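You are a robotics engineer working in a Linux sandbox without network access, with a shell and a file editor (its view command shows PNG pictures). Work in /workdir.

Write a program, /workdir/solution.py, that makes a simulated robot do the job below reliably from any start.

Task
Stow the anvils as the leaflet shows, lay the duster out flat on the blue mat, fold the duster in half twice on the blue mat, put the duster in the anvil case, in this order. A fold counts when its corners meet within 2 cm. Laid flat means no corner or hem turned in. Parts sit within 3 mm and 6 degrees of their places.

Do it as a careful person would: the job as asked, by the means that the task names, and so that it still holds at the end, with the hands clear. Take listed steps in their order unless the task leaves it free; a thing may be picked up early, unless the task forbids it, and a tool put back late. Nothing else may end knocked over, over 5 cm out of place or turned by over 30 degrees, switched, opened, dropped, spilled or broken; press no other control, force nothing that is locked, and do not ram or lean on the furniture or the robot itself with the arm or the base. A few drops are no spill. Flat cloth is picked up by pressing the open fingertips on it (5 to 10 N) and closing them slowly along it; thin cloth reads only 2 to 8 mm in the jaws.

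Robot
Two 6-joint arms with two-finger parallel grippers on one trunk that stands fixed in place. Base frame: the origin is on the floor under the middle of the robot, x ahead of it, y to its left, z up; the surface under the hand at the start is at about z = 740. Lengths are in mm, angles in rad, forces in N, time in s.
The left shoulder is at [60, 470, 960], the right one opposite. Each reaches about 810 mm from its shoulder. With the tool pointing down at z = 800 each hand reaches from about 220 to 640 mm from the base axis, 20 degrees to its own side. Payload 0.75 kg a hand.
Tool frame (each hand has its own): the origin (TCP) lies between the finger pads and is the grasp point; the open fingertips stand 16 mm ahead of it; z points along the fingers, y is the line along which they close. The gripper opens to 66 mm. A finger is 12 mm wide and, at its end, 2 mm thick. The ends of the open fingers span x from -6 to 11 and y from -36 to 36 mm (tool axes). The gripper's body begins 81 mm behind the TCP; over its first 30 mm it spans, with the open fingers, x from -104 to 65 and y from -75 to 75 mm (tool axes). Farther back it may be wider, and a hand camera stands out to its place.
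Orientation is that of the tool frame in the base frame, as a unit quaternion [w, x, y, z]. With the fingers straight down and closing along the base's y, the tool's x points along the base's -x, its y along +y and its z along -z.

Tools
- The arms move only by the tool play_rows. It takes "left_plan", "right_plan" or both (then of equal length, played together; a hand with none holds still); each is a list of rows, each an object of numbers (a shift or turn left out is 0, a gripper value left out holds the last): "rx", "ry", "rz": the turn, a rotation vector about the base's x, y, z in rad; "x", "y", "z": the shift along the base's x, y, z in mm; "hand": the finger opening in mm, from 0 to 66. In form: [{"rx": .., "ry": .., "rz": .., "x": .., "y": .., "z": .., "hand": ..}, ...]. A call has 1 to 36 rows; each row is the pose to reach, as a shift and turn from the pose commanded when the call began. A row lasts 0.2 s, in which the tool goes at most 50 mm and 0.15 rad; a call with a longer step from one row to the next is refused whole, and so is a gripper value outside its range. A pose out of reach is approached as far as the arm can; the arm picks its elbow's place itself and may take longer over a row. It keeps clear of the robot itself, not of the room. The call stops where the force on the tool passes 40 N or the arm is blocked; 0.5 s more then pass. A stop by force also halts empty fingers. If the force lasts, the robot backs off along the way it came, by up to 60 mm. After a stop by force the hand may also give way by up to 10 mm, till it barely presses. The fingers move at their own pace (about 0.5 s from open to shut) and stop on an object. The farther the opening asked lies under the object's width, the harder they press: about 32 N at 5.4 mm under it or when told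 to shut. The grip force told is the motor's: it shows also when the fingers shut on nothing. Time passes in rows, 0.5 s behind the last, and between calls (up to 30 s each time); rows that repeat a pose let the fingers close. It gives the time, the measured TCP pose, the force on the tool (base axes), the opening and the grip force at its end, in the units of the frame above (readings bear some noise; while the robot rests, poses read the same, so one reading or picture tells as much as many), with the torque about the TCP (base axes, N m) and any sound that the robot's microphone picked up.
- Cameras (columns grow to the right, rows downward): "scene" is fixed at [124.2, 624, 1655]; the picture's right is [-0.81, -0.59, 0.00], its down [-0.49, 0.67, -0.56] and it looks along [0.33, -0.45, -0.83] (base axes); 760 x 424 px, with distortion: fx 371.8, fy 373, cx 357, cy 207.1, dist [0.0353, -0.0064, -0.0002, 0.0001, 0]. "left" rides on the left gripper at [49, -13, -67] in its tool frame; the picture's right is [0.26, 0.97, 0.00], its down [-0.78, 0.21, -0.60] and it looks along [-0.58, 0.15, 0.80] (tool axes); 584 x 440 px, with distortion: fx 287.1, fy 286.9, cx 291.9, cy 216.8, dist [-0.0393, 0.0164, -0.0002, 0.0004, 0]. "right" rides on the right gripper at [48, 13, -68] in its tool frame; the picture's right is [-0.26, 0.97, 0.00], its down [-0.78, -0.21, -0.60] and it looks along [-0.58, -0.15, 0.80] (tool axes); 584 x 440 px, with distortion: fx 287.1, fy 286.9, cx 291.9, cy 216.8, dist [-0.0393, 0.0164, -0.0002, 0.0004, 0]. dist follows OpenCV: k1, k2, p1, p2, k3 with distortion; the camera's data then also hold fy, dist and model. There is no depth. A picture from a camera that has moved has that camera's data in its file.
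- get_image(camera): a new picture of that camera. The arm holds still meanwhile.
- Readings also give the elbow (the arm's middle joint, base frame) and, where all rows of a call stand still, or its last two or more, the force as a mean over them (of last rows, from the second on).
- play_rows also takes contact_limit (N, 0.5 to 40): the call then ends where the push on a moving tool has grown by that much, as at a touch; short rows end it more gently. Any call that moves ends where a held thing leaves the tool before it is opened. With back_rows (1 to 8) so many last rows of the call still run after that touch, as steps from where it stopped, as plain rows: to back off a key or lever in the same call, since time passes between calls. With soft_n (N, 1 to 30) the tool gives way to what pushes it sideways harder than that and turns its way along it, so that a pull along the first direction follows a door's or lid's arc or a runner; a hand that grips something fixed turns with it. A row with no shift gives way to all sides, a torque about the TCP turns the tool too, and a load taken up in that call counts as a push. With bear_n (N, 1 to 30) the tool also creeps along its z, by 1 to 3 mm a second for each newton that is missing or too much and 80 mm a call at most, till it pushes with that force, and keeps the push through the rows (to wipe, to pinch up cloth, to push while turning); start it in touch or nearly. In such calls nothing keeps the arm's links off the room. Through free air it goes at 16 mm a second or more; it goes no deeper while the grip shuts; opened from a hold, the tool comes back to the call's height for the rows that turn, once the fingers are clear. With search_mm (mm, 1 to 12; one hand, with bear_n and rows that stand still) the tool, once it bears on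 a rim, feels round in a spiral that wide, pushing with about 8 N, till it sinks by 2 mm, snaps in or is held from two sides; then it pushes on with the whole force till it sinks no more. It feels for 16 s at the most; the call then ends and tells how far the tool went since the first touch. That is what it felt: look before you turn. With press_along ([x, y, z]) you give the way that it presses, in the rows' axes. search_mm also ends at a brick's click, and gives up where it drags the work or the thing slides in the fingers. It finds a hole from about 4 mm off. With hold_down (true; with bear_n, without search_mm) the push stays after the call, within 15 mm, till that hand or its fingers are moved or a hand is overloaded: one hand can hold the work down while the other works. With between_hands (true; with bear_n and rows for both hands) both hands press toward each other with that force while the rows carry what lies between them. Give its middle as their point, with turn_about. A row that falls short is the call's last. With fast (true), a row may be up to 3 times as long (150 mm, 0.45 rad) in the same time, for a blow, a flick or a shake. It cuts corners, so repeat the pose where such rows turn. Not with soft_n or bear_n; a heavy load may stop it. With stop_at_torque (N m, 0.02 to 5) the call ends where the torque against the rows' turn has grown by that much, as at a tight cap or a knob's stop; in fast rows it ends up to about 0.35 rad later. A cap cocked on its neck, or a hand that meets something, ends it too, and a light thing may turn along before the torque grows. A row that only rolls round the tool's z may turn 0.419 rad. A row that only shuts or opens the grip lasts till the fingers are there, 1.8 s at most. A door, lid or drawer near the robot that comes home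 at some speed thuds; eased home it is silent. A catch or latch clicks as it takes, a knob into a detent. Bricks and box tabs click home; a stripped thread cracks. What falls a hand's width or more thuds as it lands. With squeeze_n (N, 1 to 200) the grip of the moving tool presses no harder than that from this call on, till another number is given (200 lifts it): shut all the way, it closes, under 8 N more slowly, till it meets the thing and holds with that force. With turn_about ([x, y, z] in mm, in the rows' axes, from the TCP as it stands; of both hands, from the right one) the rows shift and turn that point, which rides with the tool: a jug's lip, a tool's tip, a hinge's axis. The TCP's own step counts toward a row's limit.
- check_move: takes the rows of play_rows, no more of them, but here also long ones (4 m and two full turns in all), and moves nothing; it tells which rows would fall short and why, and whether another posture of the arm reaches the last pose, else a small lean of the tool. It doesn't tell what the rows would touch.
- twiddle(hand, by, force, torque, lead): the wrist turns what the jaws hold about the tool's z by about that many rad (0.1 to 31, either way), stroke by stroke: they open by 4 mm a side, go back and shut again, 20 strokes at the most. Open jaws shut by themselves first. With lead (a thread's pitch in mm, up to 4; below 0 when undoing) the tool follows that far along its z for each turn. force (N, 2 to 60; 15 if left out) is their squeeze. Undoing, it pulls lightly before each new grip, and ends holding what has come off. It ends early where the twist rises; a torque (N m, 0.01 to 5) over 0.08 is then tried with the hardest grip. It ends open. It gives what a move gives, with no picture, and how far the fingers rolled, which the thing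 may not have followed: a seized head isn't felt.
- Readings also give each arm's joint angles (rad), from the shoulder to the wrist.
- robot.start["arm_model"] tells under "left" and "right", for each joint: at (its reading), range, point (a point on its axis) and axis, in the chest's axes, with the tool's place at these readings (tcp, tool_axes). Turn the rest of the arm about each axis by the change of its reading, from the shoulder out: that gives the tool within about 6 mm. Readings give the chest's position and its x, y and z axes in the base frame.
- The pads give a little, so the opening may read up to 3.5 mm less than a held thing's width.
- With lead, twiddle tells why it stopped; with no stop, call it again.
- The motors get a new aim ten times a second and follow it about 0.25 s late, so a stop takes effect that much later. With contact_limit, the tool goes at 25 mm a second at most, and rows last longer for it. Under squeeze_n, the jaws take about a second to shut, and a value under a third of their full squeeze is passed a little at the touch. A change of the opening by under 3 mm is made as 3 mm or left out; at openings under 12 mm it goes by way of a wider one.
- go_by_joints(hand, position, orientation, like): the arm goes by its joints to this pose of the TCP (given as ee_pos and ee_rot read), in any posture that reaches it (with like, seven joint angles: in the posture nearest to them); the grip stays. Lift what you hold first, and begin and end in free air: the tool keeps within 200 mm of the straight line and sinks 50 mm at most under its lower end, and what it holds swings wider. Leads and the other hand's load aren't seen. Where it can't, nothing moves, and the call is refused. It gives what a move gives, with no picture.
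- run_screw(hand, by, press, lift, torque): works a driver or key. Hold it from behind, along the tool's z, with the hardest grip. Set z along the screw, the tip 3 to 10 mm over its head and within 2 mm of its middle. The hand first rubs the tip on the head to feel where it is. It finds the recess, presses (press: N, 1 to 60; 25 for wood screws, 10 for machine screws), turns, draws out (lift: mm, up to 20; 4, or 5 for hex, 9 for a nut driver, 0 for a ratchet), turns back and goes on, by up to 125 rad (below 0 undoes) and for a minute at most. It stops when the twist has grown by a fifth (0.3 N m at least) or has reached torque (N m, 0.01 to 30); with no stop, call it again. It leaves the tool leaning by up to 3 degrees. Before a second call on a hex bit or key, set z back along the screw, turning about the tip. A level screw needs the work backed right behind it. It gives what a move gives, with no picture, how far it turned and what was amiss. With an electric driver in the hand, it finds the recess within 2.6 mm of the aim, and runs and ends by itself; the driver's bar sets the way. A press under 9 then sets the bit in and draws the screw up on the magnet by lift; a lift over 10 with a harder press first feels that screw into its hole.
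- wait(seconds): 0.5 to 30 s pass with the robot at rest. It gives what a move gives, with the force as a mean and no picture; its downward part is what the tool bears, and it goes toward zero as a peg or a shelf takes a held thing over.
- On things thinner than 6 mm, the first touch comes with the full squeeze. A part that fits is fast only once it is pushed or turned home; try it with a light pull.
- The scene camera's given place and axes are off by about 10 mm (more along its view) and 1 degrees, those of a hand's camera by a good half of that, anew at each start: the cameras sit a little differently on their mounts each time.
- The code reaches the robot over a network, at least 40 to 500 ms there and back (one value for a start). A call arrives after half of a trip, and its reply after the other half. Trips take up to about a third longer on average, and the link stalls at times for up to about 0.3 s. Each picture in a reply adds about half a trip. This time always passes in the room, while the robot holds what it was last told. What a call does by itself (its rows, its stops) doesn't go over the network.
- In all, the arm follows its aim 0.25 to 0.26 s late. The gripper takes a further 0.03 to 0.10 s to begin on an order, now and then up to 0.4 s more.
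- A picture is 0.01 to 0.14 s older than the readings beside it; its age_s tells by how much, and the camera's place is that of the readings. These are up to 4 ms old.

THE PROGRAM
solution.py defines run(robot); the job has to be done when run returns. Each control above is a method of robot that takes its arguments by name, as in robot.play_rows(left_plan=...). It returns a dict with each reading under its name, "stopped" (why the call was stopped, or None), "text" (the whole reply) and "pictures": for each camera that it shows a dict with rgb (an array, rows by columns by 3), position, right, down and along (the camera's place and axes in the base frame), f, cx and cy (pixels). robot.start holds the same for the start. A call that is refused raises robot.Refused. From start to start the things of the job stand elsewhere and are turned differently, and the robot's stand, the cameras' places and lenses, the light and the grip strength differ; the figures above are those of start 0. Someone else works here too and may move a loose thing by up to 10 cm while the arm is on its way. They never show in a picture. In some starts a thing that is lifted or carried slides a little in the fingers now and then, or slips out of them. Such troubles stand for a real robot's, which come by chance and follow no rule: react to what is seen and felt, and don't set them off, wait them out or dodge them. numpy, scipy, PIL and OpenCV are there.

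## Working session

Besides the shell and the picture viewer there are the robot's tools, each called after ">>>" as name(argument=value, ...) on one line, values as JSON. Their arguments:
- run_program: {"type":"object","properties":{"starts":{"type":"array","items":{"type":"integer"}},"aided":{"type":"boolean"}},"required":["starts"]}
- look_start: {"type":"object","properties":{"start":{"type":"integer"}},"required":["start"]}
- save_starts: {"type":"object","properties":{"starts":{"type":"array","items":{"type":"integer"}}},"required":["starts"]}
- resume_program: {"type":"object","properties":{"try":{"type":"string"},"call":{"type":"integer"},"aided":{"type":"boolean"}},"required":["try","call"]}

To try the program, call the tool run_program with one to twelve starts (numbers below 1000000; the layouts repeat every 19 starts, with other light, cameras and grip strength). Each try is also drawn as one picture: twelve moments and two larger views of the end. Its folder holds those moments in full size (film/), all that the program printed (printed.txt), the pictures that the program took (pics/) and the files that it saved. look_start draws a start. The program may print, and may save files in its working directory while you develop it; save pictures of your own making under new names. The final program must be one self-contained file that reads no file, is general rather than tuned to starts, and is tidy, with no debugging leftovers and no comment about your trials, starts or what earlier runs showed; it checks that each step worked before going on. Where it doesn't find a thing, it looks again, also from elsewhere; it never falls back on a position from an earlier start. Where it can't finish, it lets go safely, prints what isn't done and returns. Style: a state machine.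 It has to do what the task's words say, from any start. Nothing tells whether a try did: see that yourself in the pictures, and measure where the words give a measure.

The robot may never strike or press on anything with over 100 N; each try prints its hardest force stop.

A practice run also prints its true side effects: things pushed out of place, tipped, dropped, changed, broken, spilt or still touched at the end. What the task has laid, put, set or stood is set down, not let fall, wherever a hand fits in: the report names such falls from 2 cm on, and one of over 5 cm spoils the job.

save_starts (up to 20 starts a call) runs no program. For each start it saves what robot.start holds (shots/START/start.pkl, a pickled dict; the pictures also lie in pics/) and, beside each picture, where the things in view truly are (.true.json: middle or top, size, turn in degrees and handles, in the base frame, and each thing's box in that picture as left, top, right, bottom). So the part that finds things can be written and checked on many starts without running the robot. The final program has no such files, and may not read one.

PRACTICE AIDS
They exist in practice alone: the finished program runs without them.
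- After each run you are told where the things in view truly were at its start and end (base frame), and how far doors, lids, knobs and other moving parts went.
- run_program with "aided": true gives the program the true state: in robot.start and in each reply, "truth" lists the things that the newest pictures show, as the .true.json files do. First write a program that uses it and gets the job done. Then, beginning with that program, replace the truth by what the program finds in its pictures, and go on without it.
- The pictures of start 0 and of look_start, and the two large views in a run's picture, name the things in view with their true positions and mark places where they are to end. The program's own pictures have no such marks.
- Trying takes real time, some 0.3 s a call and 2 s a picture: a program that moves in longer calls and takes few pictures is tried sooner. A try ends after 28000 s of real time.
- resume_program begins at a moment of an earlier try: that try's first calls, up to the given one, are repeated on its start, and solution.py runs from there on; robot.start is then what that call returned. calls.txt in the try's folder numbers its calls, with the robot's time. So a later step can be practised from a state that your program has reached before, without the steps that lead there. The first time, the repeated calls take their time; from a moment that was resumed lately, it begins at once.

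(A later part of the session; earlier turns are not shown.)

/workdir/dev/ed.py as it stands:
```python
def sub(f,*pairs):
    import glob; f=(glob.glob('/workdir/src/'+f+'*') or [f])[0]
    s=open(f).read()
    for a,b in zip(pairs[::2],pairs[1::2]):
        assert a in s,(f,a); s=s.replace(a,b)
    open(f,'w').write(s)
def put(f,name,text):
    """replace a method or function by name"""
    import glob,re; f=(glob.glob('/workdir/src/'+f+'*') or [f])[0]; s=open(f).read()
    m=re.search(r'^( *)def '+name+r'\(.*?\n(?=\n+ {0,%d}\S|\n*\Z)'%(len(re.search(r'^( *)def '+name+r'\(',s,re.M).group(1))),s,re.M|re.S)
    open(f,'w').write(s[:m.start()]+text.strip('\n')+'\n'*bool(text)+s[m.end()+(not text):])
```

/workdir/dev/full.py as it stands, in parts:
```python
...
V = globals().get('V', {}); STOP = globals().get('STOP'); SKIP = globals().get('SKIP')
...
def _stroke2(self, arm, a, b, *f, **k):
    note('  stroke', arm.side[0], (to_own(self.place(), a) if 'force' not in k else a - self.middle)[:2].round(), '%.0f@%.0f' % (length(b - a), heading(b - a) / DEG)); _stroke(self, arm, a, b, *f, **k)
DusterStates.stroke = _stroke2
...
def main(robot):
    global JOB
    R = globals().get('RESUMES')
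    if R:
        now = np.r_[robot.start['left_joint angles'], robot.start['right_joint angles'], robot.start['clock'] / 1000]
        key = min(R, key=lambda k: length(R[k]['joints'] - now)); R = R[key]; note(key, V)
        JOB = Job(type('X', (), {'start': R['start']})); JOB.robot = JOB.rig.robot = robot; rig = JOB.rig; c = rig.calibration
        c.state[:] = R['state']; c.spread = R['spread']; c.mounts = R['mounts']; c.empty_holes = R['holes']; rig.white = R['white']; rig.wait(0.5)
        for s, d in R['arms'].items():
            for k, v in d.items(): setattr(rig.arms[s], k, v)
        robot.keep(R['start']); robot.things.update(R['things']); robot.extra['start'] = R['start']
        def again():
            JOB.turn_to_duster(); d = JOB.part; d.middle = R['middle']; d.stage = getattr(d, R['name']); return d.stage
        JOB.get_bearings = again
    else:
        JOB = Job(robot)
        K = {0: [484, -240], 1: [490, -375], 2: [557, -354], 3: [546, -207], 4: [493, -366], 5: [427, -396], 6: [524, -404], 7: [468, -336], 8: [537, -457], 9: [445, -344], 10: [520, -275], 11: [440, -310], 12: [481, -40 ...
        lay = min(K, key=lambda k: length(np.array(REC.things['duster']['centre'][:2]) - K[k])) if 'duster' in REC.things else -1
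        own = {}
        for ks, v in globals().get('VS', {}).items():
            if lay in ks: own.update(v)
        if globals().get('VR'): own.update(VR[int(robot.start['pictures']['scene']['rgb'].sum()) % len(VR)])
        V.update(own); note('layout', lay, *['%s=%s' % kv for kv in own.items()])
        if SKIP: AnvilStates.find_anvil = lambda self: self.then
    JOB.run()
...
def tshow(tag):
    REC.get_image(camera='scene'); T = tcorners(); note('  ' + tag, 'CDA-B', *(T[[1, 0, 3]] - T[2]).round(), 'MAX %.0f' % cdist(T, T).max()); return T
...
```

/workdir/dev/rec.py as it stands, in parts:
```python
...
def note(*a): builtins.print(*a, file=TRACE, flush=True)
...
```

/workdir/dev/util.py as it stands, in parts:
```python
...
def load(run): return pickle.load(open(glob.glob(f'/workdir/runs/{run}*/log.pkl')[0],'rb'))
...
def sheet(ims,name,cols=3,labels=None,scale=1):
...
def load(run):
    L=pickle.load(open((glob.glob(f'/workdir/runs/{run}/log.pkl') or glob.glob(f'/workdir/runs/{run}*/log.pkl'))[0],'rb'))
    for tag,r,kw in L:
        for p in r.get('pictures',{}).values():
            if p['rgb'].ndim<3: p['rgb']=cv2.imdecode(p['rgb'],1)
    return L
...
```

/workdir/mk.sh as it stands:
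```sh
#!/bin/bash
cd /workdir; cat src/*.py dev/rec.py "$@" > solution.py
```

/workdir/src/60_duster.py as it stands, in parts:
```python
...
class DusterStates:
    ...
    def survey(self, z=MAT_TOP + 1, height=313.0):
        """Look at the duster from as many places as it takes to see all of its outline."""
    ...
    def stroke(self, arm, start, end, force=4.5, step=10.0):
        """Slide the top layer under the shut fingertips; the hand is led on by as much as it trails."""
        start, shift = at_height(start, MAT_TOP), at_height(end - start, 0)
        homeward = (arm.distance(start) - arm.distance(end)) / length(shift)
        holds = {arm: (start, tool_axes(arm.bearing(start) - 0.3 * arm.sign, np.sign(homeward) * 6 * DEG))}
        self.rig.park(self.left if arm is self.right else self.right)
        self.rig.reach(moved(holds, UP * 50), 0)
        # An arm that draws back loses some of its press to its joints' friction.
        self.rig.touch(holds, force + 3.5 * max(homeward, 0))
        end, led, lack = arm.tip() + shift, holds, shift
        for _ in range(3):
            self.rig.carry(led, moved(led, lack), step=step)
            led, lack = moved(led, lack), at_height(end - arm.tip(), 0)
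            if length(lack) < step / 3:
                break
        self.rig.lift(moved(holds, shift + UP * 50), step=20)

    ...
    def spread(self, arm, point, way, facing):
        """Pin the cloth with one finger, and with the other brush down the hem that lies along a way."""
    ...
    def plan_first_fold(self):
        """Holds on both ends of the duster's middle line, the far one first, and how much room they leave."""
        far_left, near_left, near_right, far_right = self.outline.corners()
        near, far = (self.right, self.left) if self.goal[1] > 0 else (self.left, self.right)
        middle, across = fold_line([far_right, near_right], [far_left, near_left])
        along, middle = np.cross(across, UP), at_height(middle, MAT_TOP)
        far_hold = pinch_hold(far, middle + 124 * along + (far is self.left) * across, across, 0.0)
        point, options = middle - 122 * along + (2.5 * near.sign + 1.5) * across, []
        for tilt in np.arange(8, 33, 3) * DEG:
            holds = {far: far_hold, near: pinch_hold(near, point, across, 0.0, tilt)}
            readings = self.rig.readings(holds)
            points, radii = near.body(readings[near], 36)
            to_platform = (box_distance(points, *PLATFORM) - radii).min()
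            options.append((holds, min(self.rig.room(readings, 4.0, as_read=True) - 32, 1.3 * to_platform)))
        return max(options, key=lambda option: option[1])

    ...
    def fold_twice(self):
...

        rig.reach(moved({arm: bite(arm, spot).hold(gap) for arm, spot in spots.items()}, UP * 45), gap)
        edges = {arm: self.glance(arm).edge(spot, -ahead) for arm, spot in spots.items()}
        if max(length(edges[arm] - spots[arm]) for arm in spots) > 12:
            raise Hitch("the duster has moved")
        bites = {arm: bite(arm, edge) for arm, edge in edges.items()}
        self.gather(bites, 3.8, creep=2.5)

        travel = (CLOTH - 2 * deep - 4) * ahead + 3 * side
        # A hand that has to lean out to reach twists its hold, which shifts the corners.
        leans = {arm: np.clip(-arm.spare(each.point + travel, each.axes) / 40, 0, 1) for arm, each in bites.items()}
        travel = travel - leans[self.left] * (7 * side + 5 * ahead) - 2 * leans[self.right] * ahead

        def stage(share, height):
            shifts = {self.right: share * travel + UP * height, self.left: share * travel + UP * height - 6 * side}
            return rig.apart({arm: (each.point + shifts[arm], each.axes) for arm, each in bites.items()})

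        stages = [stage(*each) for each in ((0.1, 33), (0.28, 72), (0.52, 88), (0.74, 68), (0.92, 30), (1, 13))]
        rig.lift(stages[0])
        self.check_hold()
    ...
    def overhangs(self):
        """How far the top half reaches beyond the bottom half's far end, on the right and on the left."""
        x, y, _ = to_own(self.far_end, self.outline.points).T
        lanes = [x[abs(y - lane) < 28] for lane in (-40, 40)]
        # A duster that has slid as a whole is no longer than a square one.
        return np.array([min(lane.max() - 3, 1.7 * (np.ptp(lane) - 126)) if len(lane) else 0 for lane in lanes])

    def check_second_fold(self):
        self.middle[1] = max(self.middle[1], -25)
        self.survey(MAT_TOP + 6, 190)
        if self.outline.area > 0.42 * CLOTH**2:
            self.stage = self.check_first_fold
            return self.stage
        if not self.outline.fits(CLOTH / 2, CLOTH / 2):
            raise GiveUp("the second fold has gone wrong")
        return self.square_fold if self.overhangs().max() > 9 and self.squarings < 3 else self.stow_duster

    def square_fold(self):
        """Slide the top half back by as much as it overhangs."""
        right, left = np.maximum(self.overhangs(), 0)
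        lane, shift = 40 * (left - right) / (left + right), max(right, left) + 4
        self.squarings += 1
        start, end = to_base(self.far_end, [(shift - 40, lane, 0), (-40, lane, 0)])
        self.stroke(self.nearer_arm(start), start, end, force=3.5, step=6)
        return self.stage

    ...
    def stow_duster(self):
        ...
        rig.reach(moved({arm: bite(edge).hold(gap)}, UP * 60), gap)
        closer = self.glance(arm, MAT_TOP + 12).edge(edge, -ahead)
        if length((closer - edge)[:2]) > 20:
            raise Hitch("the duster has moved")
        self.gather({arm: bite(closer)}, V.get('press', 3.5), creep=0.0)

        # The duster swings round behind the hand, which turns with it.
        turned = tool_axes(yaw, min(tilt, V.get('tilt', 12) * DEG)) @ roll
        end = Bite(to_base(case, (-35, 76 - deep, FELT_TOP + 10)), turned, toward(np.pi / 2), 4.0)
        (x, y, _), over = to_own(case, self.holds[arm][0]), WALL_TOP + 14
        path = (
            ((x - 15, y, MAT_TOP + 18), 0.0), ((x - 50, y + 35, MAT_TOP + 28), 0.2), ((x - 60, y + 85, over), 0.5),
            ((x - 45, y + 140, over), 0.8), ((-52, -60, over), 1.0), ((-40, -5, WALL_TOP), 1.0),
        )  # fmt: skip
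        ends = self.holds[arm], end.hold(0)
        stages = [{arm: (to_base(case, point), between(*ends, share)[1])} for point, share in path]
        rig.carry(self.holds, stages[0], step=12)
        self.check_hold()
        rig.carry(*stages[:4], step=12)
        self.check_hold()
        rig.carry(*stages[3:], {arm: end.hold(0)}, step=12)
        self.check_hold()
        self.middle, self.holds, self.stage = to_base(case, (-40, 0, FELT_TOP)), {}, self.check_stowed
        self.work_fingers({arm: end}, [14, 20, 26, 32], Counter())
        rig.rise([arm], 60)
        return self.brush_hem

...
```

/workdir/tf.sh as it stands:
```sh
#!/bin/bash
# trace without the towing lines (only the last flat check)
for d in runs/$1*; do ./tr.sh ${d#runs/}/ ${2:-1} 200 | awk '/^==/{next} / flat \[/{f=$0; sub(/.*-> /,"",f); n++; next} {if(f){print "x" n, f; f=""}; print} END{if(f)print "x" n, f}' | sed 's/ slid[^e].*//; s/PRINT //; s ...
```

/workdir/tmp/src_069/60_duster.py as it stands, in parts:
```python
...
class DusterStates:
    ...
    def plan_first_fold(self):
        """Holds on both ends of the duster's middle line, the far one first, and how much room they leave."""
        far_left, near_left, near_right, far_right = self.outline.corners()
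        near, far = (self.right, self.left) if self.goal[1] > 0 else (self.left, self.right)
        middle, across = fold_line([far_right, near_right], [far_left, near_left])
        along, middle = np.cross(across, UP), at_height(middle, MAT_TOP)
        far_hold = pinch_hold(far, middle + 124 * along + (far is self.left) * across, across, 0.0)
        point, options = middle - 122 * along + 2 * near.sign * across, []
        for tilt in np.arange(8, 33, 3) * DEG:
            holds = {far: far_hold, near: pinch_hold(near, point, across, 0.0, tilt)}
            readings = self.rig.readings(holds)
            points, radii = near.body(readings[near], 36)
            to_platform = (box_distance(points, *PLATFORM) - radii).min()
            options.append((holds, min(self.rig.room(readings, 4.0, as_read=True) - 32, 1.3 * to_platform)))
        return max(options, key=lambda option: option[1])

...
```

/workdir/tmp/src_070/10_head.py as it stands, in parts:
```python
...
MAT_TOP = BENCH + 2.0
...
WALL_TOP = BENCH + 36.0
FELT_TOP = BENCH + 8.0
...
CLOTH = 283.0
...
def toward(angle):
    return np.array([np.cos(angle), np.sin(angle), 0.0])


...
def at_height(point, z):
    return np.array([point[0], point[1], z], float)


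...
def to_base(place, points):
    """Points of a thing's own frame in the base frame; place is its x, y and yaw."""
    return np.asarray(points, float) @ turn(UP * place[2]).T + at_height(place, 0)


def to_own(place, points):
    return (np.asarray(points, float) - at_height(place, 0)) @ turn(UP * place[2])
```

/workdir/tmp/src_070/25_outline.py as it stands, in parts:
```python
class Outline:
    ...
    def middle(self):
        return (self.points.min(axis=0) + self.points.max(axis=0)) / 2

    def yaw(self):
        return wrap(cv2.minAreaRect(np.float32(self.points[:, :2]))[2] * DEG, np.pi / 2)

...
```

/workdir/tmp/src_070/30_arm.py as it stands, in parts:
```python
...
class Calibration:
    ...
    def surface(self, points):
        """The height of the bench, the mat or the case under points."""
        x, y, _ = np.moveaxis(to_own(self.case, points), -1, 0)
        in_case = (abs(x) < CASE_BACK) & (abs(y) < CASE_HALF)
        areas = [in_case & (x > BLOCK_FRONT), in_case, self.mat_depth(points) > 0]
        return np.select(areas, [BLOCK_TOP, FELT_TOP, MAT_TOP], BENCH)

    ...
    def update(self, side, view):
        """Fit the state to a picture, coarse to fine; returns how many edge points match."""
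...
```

```bash
cd /workdir && cat ts.sh; ./ts.sh 071 | cut -c1-170 | head -150
```

```text
#!/bin/bash
./tf.sh $1 1 ${2:-110} | sed 's/CDA-B//; s/  */ /g; s/\. / /g; s/\.\]/]/g; s/\[ /[/g' | tr '\n' '|' | sed 's/layout/\nL/g; s/ |/|/g'; echo

L 0|x6 74 flat [398 396] 76.5 [455 67] -3 t0|91 first 38.5 D-A [2 3] C-B [0 -5]| freed [-2 -8 0] [-1 -6 17] [-18 -8 19] MAX 27|122 second 18.8 [532 62] 2 [-4 -9 1] [4 -9 
L 1 tilt=-5|x1 9 flat [350 360] 62.4 [493 -355] 1 t1|14 lift_corner check_flat|x4 47 flat [397 357] 71.0 [455 -183] -12 t18|r [-112 121] 77@126 -> 51 smooth_duster check_
L 2 tuck=18|x5 66 flat [396 394] 75.9 [427 -64] -1 t0|85 first 37.9 D-A [0 2] C-B [-2 -3]| freed [-3 -4 1] [-17 2 17] [-32 -3 17] MAX 36|115 second 18.1 [510 -6] 1 [-4 -4
L 3 tuck=18 tilt=-5|x5 65 flat [399 396] 76.4 [442 75] -1 t0|82 first 38.5 D-A [10 -8] C-B [7 -4]| freed [3 -9 2] [1 3 4] [-0 13 11] MAX 24|113 second 19.0 [519 57] 3 [0 
L 5 tuck=18|x7 76 flat [400 384] 74.3 [436 -85] 0 t10|l [-121 123] 36@135 -> 79 smooth_duster check_flat|x9 98 flat [397 397] 76.0 [430 -76] 0 t0|113 first 38.2 D-A [6 -2
L 7 tilt=-5|x7 85 flat [397 397] 76.3 [448 -73] -4 t0|103 first 37.8 D-A [-2 3] C-B [-4 -3]| freed [-12 -10 1] [2 5 13] [-5 22 10] MAX 34|135 second 18.9 [523 -8] 4 [-18 
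L 8 tilt=-5|x7 76 flat [401 392] 76.2 [440 -88] 0 t2|97 first 37.7 D-A [4 1] C-B [-1 -3]| [117] CLOSE {'left case': 2}| [118] CLOSE {'left case': 4}| [119] CLOSE {'left c
L 10 tuck=18 tilt=-5|x5 61 flat [397 397] 76.2 [445 -65] -1 t0|79 first 38.7 D-A [4 4] C-B [3 -5]| freed [1 -5 1] [-2 -1 10] [-23 -10 21] MAX 33|109 second 18.6 [514 -3] 
L 12 tuck=18 tilt=-5|x6 72 flat [401 392] 75.8 [441 -83] -1 t5|93 first 38.4 D-A [3 5] C-B [2 -3]| freed [-0 -2 2] [10 8 2] [-28 3 22] MAX 43|121 second 18.0 [532 -65] 1 
L 13|x6 69 flat [397 394] 76.1 [433 -78] -3 t1|89 first 40.6 D-A [15 -25] C-B [15 -3]| freed [18 0 0] [-8 -13 9] [-26 11 19] MAX 49|120 second 20.3 [516 -36] 4 [13 -3 0] 
L 14|x5 64 flat [401 392] 76.0 [436 -84] -0 t2|82 first 40.7 D-A [15 -33] C-B [15 -3]| freed [-3 -15 0] [-4 -8 20] [14 19 12] MAX 40|113 second 19.6 [516 -59] 8 [-4 -15 0
L 16 tuck=18|x6 75 flat [395 395] 75.7 [443 -67] 1 t0|96 first 38.4 D-A [1 4] C-B [0 -5]| freed [-1 -5 1] [-3 1 10] [-18 -0 20] MAX 27|125 second 17.9 [526 -10] 3 [-3 -6 
```

```bash
cd /workdir && ls -d */071* 2>/dev/null | head -20; cat show.py | head -40
```

```text
runs/071_start133
runs/071_start134
runs/071_start135
runs/071_start136
runs/071_start138
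runs/071_start140
runs/071_start141
runs/071_start143
runs/071_start145
runs/071_start146
runs/071_start147
runs/071_start149
import sys; sys.path.insert(0,'/workdir/dev')
from util import *
# show.py scale cols run[:from[:to[:cam]]] ...
ims=[];lab=[]
for a in sys.argv[3:]:
    a=a.split(':'); L=load(a[0])
    if len(a)>1 and ',' in a[1]: sel=[int(x) for x in a[1].split(',') if x]
    else: sel=range(int(a[1]) if len(a)>1 else 1,min(len(L),int(a[2])+1 if len(a)>2 else 9999))
    for n in sel:
        for c,p in L[n][1].get('pictures',{}).items():
            if len(a)>3 and c!=a[3]: continue
            im=p['rgb']
            if c=='scene':
                X=np.array([450,0,800])-p['position']; u=p['cx']+p['f']*(X@p['right'])/(X@p['along']); v=p['cy']+p['f']*(X@p['down'])/(X@p['along']); s=p['f']/(X@p['along'])*1.6
                im=cv2.warpAffine(im,np.array([[s,0,u-292*s],[0,s,v-220*s]]),(584,440),flags=cv2.WARP_INVERSE_MAP|cv2.INTER_CUBIC)
            ims.append(im); lab.append(f"{a[0].split('start')[-1]}:{n}{c[0]}")
sheet(ims,'/workdir/tmp/a.png',int(sys.argv[2]),lab,float(sys.argv[1]))
```

```bash
cd /workdir && ./ts.sh 071 | sed 's/.*first /first /; s/| \[[0-9]*\] CLOSE {[^}]*}//g' | cut -c1-700
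```

```text
first 38.5 D-A [2 3] C-B [0 -5]| freed [-2 -8 0] [-1 -6 17] [-18 -8 19] MAX 27|122 second 18.8 [532 62] 2 [-4 -9 1] [4 -9 11] [-12 -15 4] t24 MAX 20| over [10 -1]|l [35 -49] 14@-179 -> 130 second 19.0 [525 61] -0 [-4 -8 1] [4 -7 11] [-7 -13 12] t25 MAX 19| over [-0 -0]| pinched 8.2/21 [-1 -8] [2 -6] [-16 -16]| hangs 8.4/21 [6 -3] [5 0] [10 -23]| pinched 8.4/21 [6 0] [5 1] [21 -21]| freed [6 -1 1] [5 1 12] [21 -20 14] MAX 32|164 stowed 20.2 [499 328] -2 [6 -1 0] [6 2 8] [24 -16 12] t32 MAX 31|
L 1 tilt=-5|x1 9 flat [350 360] 62.4 [493 -355] 1 t1|14 lift_corner check_flat|x4 47 flat [397 357] 71.0 [455 -183] -12 t18|r [-112 121] 77@126 -> 51 smooth_duster check_flat|x9 112 flat [402 384] 75.6 [430 -62] -3 t7|r [108 -119] 37@-47 -> 117 smooth_duster check_flat|x11 134 flat [397 394] 75.8 [454 -88] 0 t3|
first 37.9 D-A [0 2] C-B [-2 -3]| freed [-3 -4 1] [-17 2 17] [-32 -3 17] MAX 36|115 second 18.1 [510 -6] 1 [-4 -4 1] [-15 -2 7] [-17 -6 14] t22 MAX 23| over [1 -9]| pinched 3.5/22 [-3 -3] [-14 6] [-15 2]| hangs 3.5/22 [1 -4] [-11 -11] [-7 -12]| pinched 3.5/22 [3 -4] [-3 -18] [6 -23]| freed [3 -4 2] [-2 -17 11] [7 -21 17] MAX 28|150 stowed 19.8 [483 291] -7 [-0 -8 10] [-3 -19 18] [7 -21 21] t27 MAX 31|
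first 38.5 D-A [10 -8] C-B [7 -4]| freed [3 -9 2] [1 3 4] [-0 13 11] MAX 24|113 second 19.0 [519 57] 3 [0 -13 1] [-5 -4 3] [-4 9 5] t31 MAX 23| over [4 -11]| pinched 9.2/25 [2 -12] [-3 -2] [-2 11]| hangs 7.8/20 [11 -3] [0 -4] [-12 2]| pinched 3.8/25 [11 0] [5 -7] [-6 -8]| freed [11 1 2] [5 -6 4] [-6 -8 7] MAX 20|148 stowed 19.3 [498 391] 4 [13 0 1] [6 -5 3] [-4 -3 6] t35 MAX 18|
first 38.2 D-A [6 -2] C-B [1 -3]| freed [1 -2 2] [5 3 7] [-15 11 19] MAX 27|143 second 18.2 [523 -63] 0 [1 -2 2] [5 3 5] [-1 5 12] t23 MAX 13| over [3 -3]| pinched 3.5/24 [4 0] [-2 4] [-6 6]| pinched 3.5/24 [0 -3] [-8 -0] [-13 1]| hangs 3.5/24 [2 -2] [-5 -10] [-7 -12]| pinched 3.5/24 [4 -3] [1 -13] [2 -21]| freed [4 -2 1] [1 -12 4] [2 -18 13] MAX 22|181 stowed 19.2 [495 191] 19 [3 -2 1] [-1 -9 3] [2 -23 5] t27 MAX 24|
first 37.8 D-A [-2 3] C-B [-4 -3]| freed [-12 -10 1] [2 5 13] [-5 22 10] MAX 34|135 second 18.9 [523 -8] 4 [-18 -10 7] [-3 -0 13] [-7 20 7] t29 MAX 32| over [8 3]| pinched 8.4/22 [-15 -10] [1 0] [-3 20]| hangs 3.3/7 [4 -18] [0 -3] [-18 -3]| pinched 3.9/10 [10 -14] [3 -6] [-5 -15]| freed [10 -14 2] [3 -5 16] [-5 -14 11] MAX 18|169 stowed 19.2 [506 276] 4 [11 -13 3] [3 0 11] [-5 -13 10] t33 MAX 17|
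first 37.7 D-A [4 1] C-B [-1 -3]| freed [-0 -3 2] [18 5 2] [-5 10 21] MAX 30|130 second 18.7 [529 -62] -1 [-0 -3 2] [20 5 1] [-5 6 18] t25 MAX 30| over [11 10]|r [33 -2] 15@179 -> 140 second 18.4 [528 -62] -2 [-0 -2 2] [17 8 3] [-7 8 19] t26 MAX 29| over [7 8]| pinched 7.4/23 [4 -1] [17 7] [-6 5]| hangs 7.4/23 [3 -1] [14 6] [-14 5]| hangs 3.2/9 [3 2] [4 13] [-10 -5]| hangs 3.2/10 [0 2] [0 9] [-0 -20]| freed [0 2 10] [0 10 14] [-0 -20 22] MAX 31|180 stowed 19.3 [510 196] 15 [2 -0 2] [0 8 6] [2 -19 21] t31 MAX 31|
first 38.7 D-A [4 4] C-B [3 -5]| freed [1 -5 1] [-2 -1 10] [-23 -10 21] MAX 33|109 second 18.6 [514 -3] 4 [-0 -7 1] [-9 -7 3] [-14 -15 22] t24 MAX 30| over [1 -11]| pinched 3.4/20 [-1 -6] [-15 -6] [-24 -15]| hangs 3.2/20 [4 -4] [-3 -19] [2 -28]| pinched 3.4/20 [4 -1] [3 -20] [10 -30]| freed [4 -1 1] [3 -19 5] [10 -28 16] MAX 34|145 stowed 20.7 [497 291] 8 [4 -2 0] [1 -18 4] [12 -23 4] t26 MAX 26|
first 38.4 D-A [3 5] C-B [2 -3]| freed [-0 -2 2] [10 8 2] [-28 3 22] MAX 43|121 second 18.0 [532 -65] 1 [1 -2 2] [12 11 3] [-14 1 17] t27 MAX 31| over [0 0]| pinched 9.8/31 [5 -2] [14 11] [-11 -2]| hangs 9.5/30 [3 2] [-3 16] [-5 -11]| pinched 3.1/32 [3 -0] [-6 11] [3 -21]| freed [3 1 1] [-6 11 4] [3 -20 18] MAX 35|157 stowed 19.7 [506 197] 15 [2 -5 1] [-4 6 4] [4 -23 12] t29 MAX 31|
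first 40.6 D-A [15 -25] C-B [15 -3]| freed [18 0 0] [-8 -13 9] [-26 11 19] MAX 49|120 second 20.3 [516 -36] 4 [13 -3 0] [-19 -17 1] [-7 5 7] t21 MAX 35| over [-4 -5]| pinched 3.4/10 [7 -7] [-24 -22] [-22 -1]| hangs 3.4/9 [10 1] [9 -33] [-9 -21]| pinched 3.5/9 [11 1] [16 -26] [4 -29]| freed [11 1 0] [16 -26 13] [4 -27 12] MAX 33|156 stowed 22.3 [509 237] 7 [11 1 0] [17 -28 19] [5 -24 14] t24 MAX 38|
first 40.7 D-A [15 -33] C-B [15 -3]| freed [-3 -15 0] [-4 -8 20] [14 19 12] MAX 40|113 second 19.6 [516 -59] 8 [-4 -15 0] [-6 -8 21] [9 13 8] t32 MAX 32| over [5 -9]| pinched 9.8/28 [3 -15] [-6 -11] [6 6]| hangs 9.4/28 [14 -8] [6 -16] [-2 3]| pinched 9.4/26 [16 -2] [13 -16] [-1 -3]| freed [16 -2 0] [13 -16 21] [-2 -2 9] MAX 29|150 stowed 20.9 [502 190] 10 [16 -1 0] [15 -11 20] [-1 -3 9] t34 MAX 27|
first 38.4 D-A [1 4] C-B [0 -5]| freed [-1 -5 1] [-3 1 10] [-18 -0 20] MAX 27|125 second 17.9 [526 -10] 3 [-3 -6 1] [-9 -6 3] [-9 -7 8] t25 MAX 14| over [0 -9]| pinched 3.4/33 [-2 -4] [-13 -0] [-13 -0]| pinched 3.1/33 [-3 -5] [-14 -1] [-13 -2]| hangs 3.1/33 [3 -6] [-4 -14] [-2 -13]| pinched 3.1/33 [5 -6] [0 -12] [5 -22]| freed [5 -6 2] [0 -11 6] [6 -21 17] MAX 28|163 stowed 19.6 [502 294] -0 [5 -5 1] [-1 -10 7] [8 -21 10] t28 MAX 25|
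```

```bash
cd /workdir && python - <<'E'
import sys; sys.path.insert(0,'dev')
from util import *
ims=[];lab=[]
for s in (133,135,136,140,143,149):
    L=load('071_start%d'%s)
    idx=[n for n in range(1,len(L)) if 'left' in L[n][1].get('pictures',{})]
    for n in idx[-2:]:
        ims.append(L[n][1]['pictures']['left']['rgb']); lab.append('%d:%d'%(s,n))
sheet(ims,'/workdir/tmp/a.png',4,lab,0.7)
E
```

```text
(no output)
```

View /workdir/tmp/a.png

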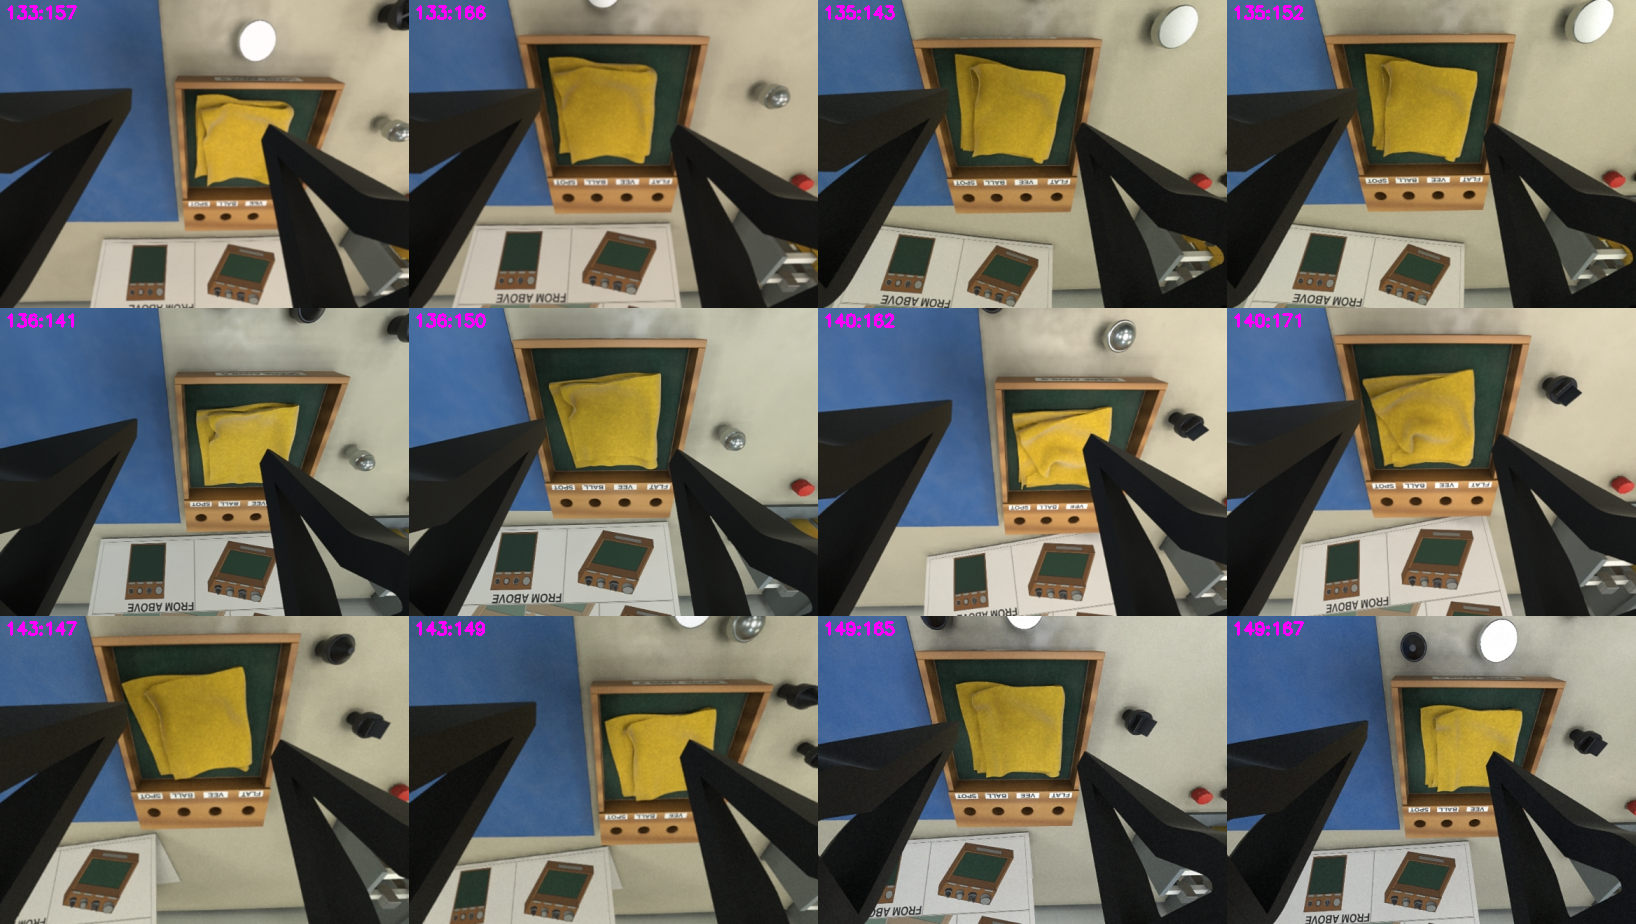

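```bash
cd /workdir && grep -n "def touch" -A32 src/40_rig.py; cat dev/ed.py | head -40; grep -n "class Outline" -A110 src/25_outline.py | grep -n "def \|\"\"\"" ; grep -n "anvil\|CASE_BOXES" dev/mock.py dev/rec.py | head; grep -n "TRAY\|BLOCK_TOP\|WALL_TOP\|FELT_TOP\|CASE_BOXES" -A1 src/10_head.py
```

```text
214:    def touch(self, holds, force):
215-        """Lower the fingertips to holds on a surface, till they press on it with this force."""
216-
217-        def pose(arm, height):
218-            return arm.tip_pose(*moved(holds, UP * height)[arm])
219-
220-        for arm in holds:
221-            arm.press = 2.0
222-        self.line({arm: pose(arm, 2.0) for arm in holds}, step=10)
223-        for height in (1.0, 0.0, -1.0, -2.0, -3.0):
224-            lacks = {arm: force + Arm.FRICTION - arm.force[2] for arm in holds}
225-            weak = [arm for arm in holds if lacks[arm] > 1]
226-            if not weak:
227-                break
228-            for arm in weak:
229-                arm.press += min(lacks[arm], force + 2)
230-            self.follow({arm: [pose(arm, height)] for arm in weak})
231-
232-
def sub(f,*pairs):
    import glob; f=(glob.glob('/workdir/src/'+f+'*') or [f])[0]
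    s=open(f).read()
    for a,b in zip(pairs[::2],pairs[1::2]):
        assert a in s,(f,a); s=s.replace(a,b)
    open(f,'w').write(s)
def put(f,name,text):
    """replace a method or function by name"""
    import glob,re; f=(glob.glob('/workdir/src/'+f+'*') or [f])[0]; s=open(f).read()
    m=re.search(r'^( *)def '+name+r'\(.*?\n(?=\n+ {0,%d}\S|\n*\Z)'%(len(re.search(r'^( *)def '+name+r'\(',s,re.M).group(1))),s,re.M|re.S)
    open(f,'w').write(s[:m.start()]+text.strip('\n')+'\n'*bool(text)+s[m.end()+(not text):])
2:2-    """The duster's outline on a level surface, pieced together from views on a 1 mm grid."""
4:4-    def __init__(self, mat, z):
11:11-    def add(self, view):
12:12-        """Take from a view the cells that no view has shown from about as near."""
28:28-    def middle(self):
31:31-    def yaw(self):
34:34-    def fits(self, long, short):
35:35-        """Whether the outline is about a rectangle with these sides."""
39:39-    def depth(self, point):
40:40-        """How far a point lies inside the outline."""
43:43-    def corner(self, way):
44:44-        """The corner that lies farthest along a way, with what the picture's blur takes off it."""
51:51-    def corners(self):
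52:52-        """The far left, near left, near right and far right corner."""
56:56-    def edge(self, point, way):
57:57-        """Where the line through a point leaves the outline along a way."""
dev/mock.py:14:                for k,v in dict(plat=(box_distance(P,*PLATFORM)-R).min(),case=min((box_distance(O,*b)-R).min() for b in CASE_BOXES),anvil=(box_distance(O,(85,-91,0),(115,91,812))-R).min(),rise=-abs(a.pose(q)[1][2,1])*57*(a.tip()[2]<760)*(a.sign>0),elbow=q[2]*57,wrist=q[4]*57,leaf=(705+0.3*(P[:,2]-740)-P[:,0]-R).min()).items(): w[k]=min(v,w.get(k,999))
47:BLOCK_TOP = BENCH + 40.0
48:WALL_TOP = BENCH + 36.0
49:FELT_TOP = BENCH + 8.0
50-HOLE_X, HOLE_RADIUS = 100.0, 9.8
--
52:CASE_BOXES = (
53:    ((-CASE_BACK, -CASE_HALF, 0), (CASE_WALL - CASE_BACK, CASE_HALF, WALL_TOP)),
54:    ((-CASE_BACK, -CASE_HALF, 0), (CASE_BACK, CASE_WALL - CASE_HALF, WALL_TOP)),
55:    ((-CASE_BACK, CASE_HALF - CASE_WALL, 0), (CASE_BACK, CASE_HALF, WALL_TOP)),
56:    ((BLOCK_FRONT, -CASE_HALF, 0), (CASE_BACK, CASE_HALF, BLOCK_TOP)),
57-)
58:TRAY = ((CASE_WALL - CASE_BACK, CASE_WALL - CASE_HALF, 0), (BLOCK_FRONT, CASE_HALF - CASE_WALL, WALL_TOP))
59-SHANK, SHANK_RADIUS, VEE_HALF = 24.0, 9.0, 11.7
```

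```bash
cd /workdir && cp -r src tmp/src_071 && python - <<'E'
import sys; sys.path.insert(0,'dev')
from ed import *
sub('60','(2.5 * near.sign + 1.5) * across','2 * near.sign * across',
 'travel = (CLOTH - 2 * deep - 4) * ahead + 3 * side','travel = (CLOTH - 2 * deep + 3) * ahead + 4 * side',
 '(7 * side + 5 * ahead)','(7 * side + 11 * ahead)',
 'self.overhangs().max() > 9 and','self.overhangs().max() > 15 and',
 'max(right, left) + 4','max(right, left)',
 "start, shift = at_height(start, MAT_TOP), at_height(end - start, 0)","start, shift = at_height(start, max(self.places.surface(start), MAT_TOP)), at_height(end - start, 0)",
 "to_base(case, (-35, 76 - deep","to_base(case, (-44, 76 - deep",
 "((-52, -60, over), 1.0), ((-40, -5, WALL_TOP), 1.0)","((-57, -60, over), 1.0), ((-48, -5, WALL_TOP), 1.0)",
 "return self.brush_hem","return self.smooth_in_tray")
put('60','brush_hem','''
    def smooth_in_tray(self):
        """Draw out the top layer, which the hold has pulled short, and brush down its hem."""
        corner = to_own(self.places.case, self.survey(FELT_TOP + 6, 190)[3])
        x, y = np.clip(corner[:2] + (-26, 55), (-30, -28), (20, 20))
        point, way = to_base(self.places.case, (x, y, FELT_TOP + 3)), toward(self.outline.yaw() - np.pi / 2)
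        self.stroke(self.left, point + 8 * way, point + (8 + V.get('draw', 18)) * way, force=3.5, step=6)
        self.spread(self.left, point, way, 0.0)
        return self.stage
''')
sub('/workdir/dev/full.py',"        if SKIP: AnvilStates","        if V.get('anv'): globals().update(SKIP=0, STOP='check_case')\n        if SKIP: AnvilStates",
"    note('  stroke', arm.side[0]","    if self.stage == self.check_stowed:\n        tshow('laid'); o = to_own([*self.middle[:2], self.outline.yaw()], self.outline.points); note('  len', [round(np.ptp(o[abs(o[:, 0] - l) < 20, 1])) for l in (-40, 0, 40)])\n    note('  stroke', arm.side[0]")
E
cat > tmp/p.py <<'E'
SKIP=1; ONCE=1; PROBE=1; LATE=260; V=dict(); VS={(1,9,15):dict(anv=1),(4,6,11,17):dict(tuck=8)}
E
./mk.sh tmp/p.py dev/full.py && python -c "import solution" && timeout 100 python dev/mock.py 2>&1 | tail -22 | cut -c1-200
```

```text
-125 fold_once {'jump': -9, 'plat': 14, 'case': 111, 'anvil': 106, 'rise': -8, 'elbow': 36, 'wrist': 45, 'leaf': 118, 'room': 33}
-125 fold_twice {'jump': -9, 'plat': 51, 'case': 9, 'anvil': 33, 'rise': -11, 'elbow': 38, 'wrist': 18, 'leaf': 106, 'room': 29}
-125 stow_duster {'jump': -6, 'plat': 121, 'case': 8, 'anvil': 54, 'rise': -13, 'elbow': 56, 'wrist': 29, 'leaf': 173, 'room': 206}
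spare -30.818392872224194
-75 fold_once {'jump': -8, 'plat': 14, 'case': 127, 'anvil': 121, 'rise': -1, 'elbow': 36, 'wrist': 37, 'leaf': 124, 'room': 30}
-75 fold_twice {'jump': -6, 'plat': 51, 'case': 22, 'anvil': 41, 'rise': -10, 'elbow': 43, 'wrist': 17, 'leaf': 102, 'room': 31}
-75 stow_duster {'jump': -7, 'plat': 123, 'case': 7, 'anvil': 27, 'rise': -13, 'elbow': 56, 'wrist': 33, 'leaf': 125, 'room': 258}
spare -14.883517512981939
-25 fold_once {'jump': -8, 'plat': 14, 'case': 144, 'anvil': 137, 'rise': 0, 'elbow': 37, 'wrist': 27, 'leaf': 128, 'room': 28}
-25 fold_twice {'jump': -7, 'plat': 51, 'case': 41, 'anvil': 50, 'rise': -10, 'elbow': 45, 'wrist': 17, 'leaf': 103, 'room': 31}
-25 stow_duster {'jump': -8, 'plat': 123, 'case': 7, 'anvil': 27, 'rise': -13, 'elbow': 55, 'wrist': 36, 'leaf': 125, 'room': 264}
spare 0.1798988189523243
25 fold_once {'jump': -7, 'plat': 18, 'case': 122, 'anvil': 123, 'rise': -11, 'elbow': 37, 'wrist': 38, 'leaf': 130, 'room': 38}
25 fold_twice {'jump': -7, 'plat': 51, 'case': 39, 'anvil': 38, 'rise': -10, 'elbow': 38, 'wrist': 19, 'leaf': 98, 'room': 30}
25 stow_duster {'jump': -9, 'plat': 127, 'case': 9, 'anvil': 54, 'rise': -13, 'elbow': 59, 'wrist': 35, 'leaf': 153, 'room': 270}
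spare 32.24212615588681
75 fold_once {'jump': -8, 'plat': 18, 'case': 164, 'anvil': 162, 'rise': -12, 'elbow': 37, 'wrist': 38, 'leaf': 124, 'room': 42}
75 fold_twice {'jump': -7, 'plat': 51, 'case': 81, 'anvil': 87, 'rise': -10, 'elbow': 38, 'wrist': 19, 'leaf': 98, 'room': 30}
75 stow_duster {'jump': -9, 'plat': 127, 'case': 9, 'anvil': 54, 'rise': -13, 'elbow': 59, 'wrist': 35, 'leaf': 153, 'room': 270}
spare 32.24212615588681
```

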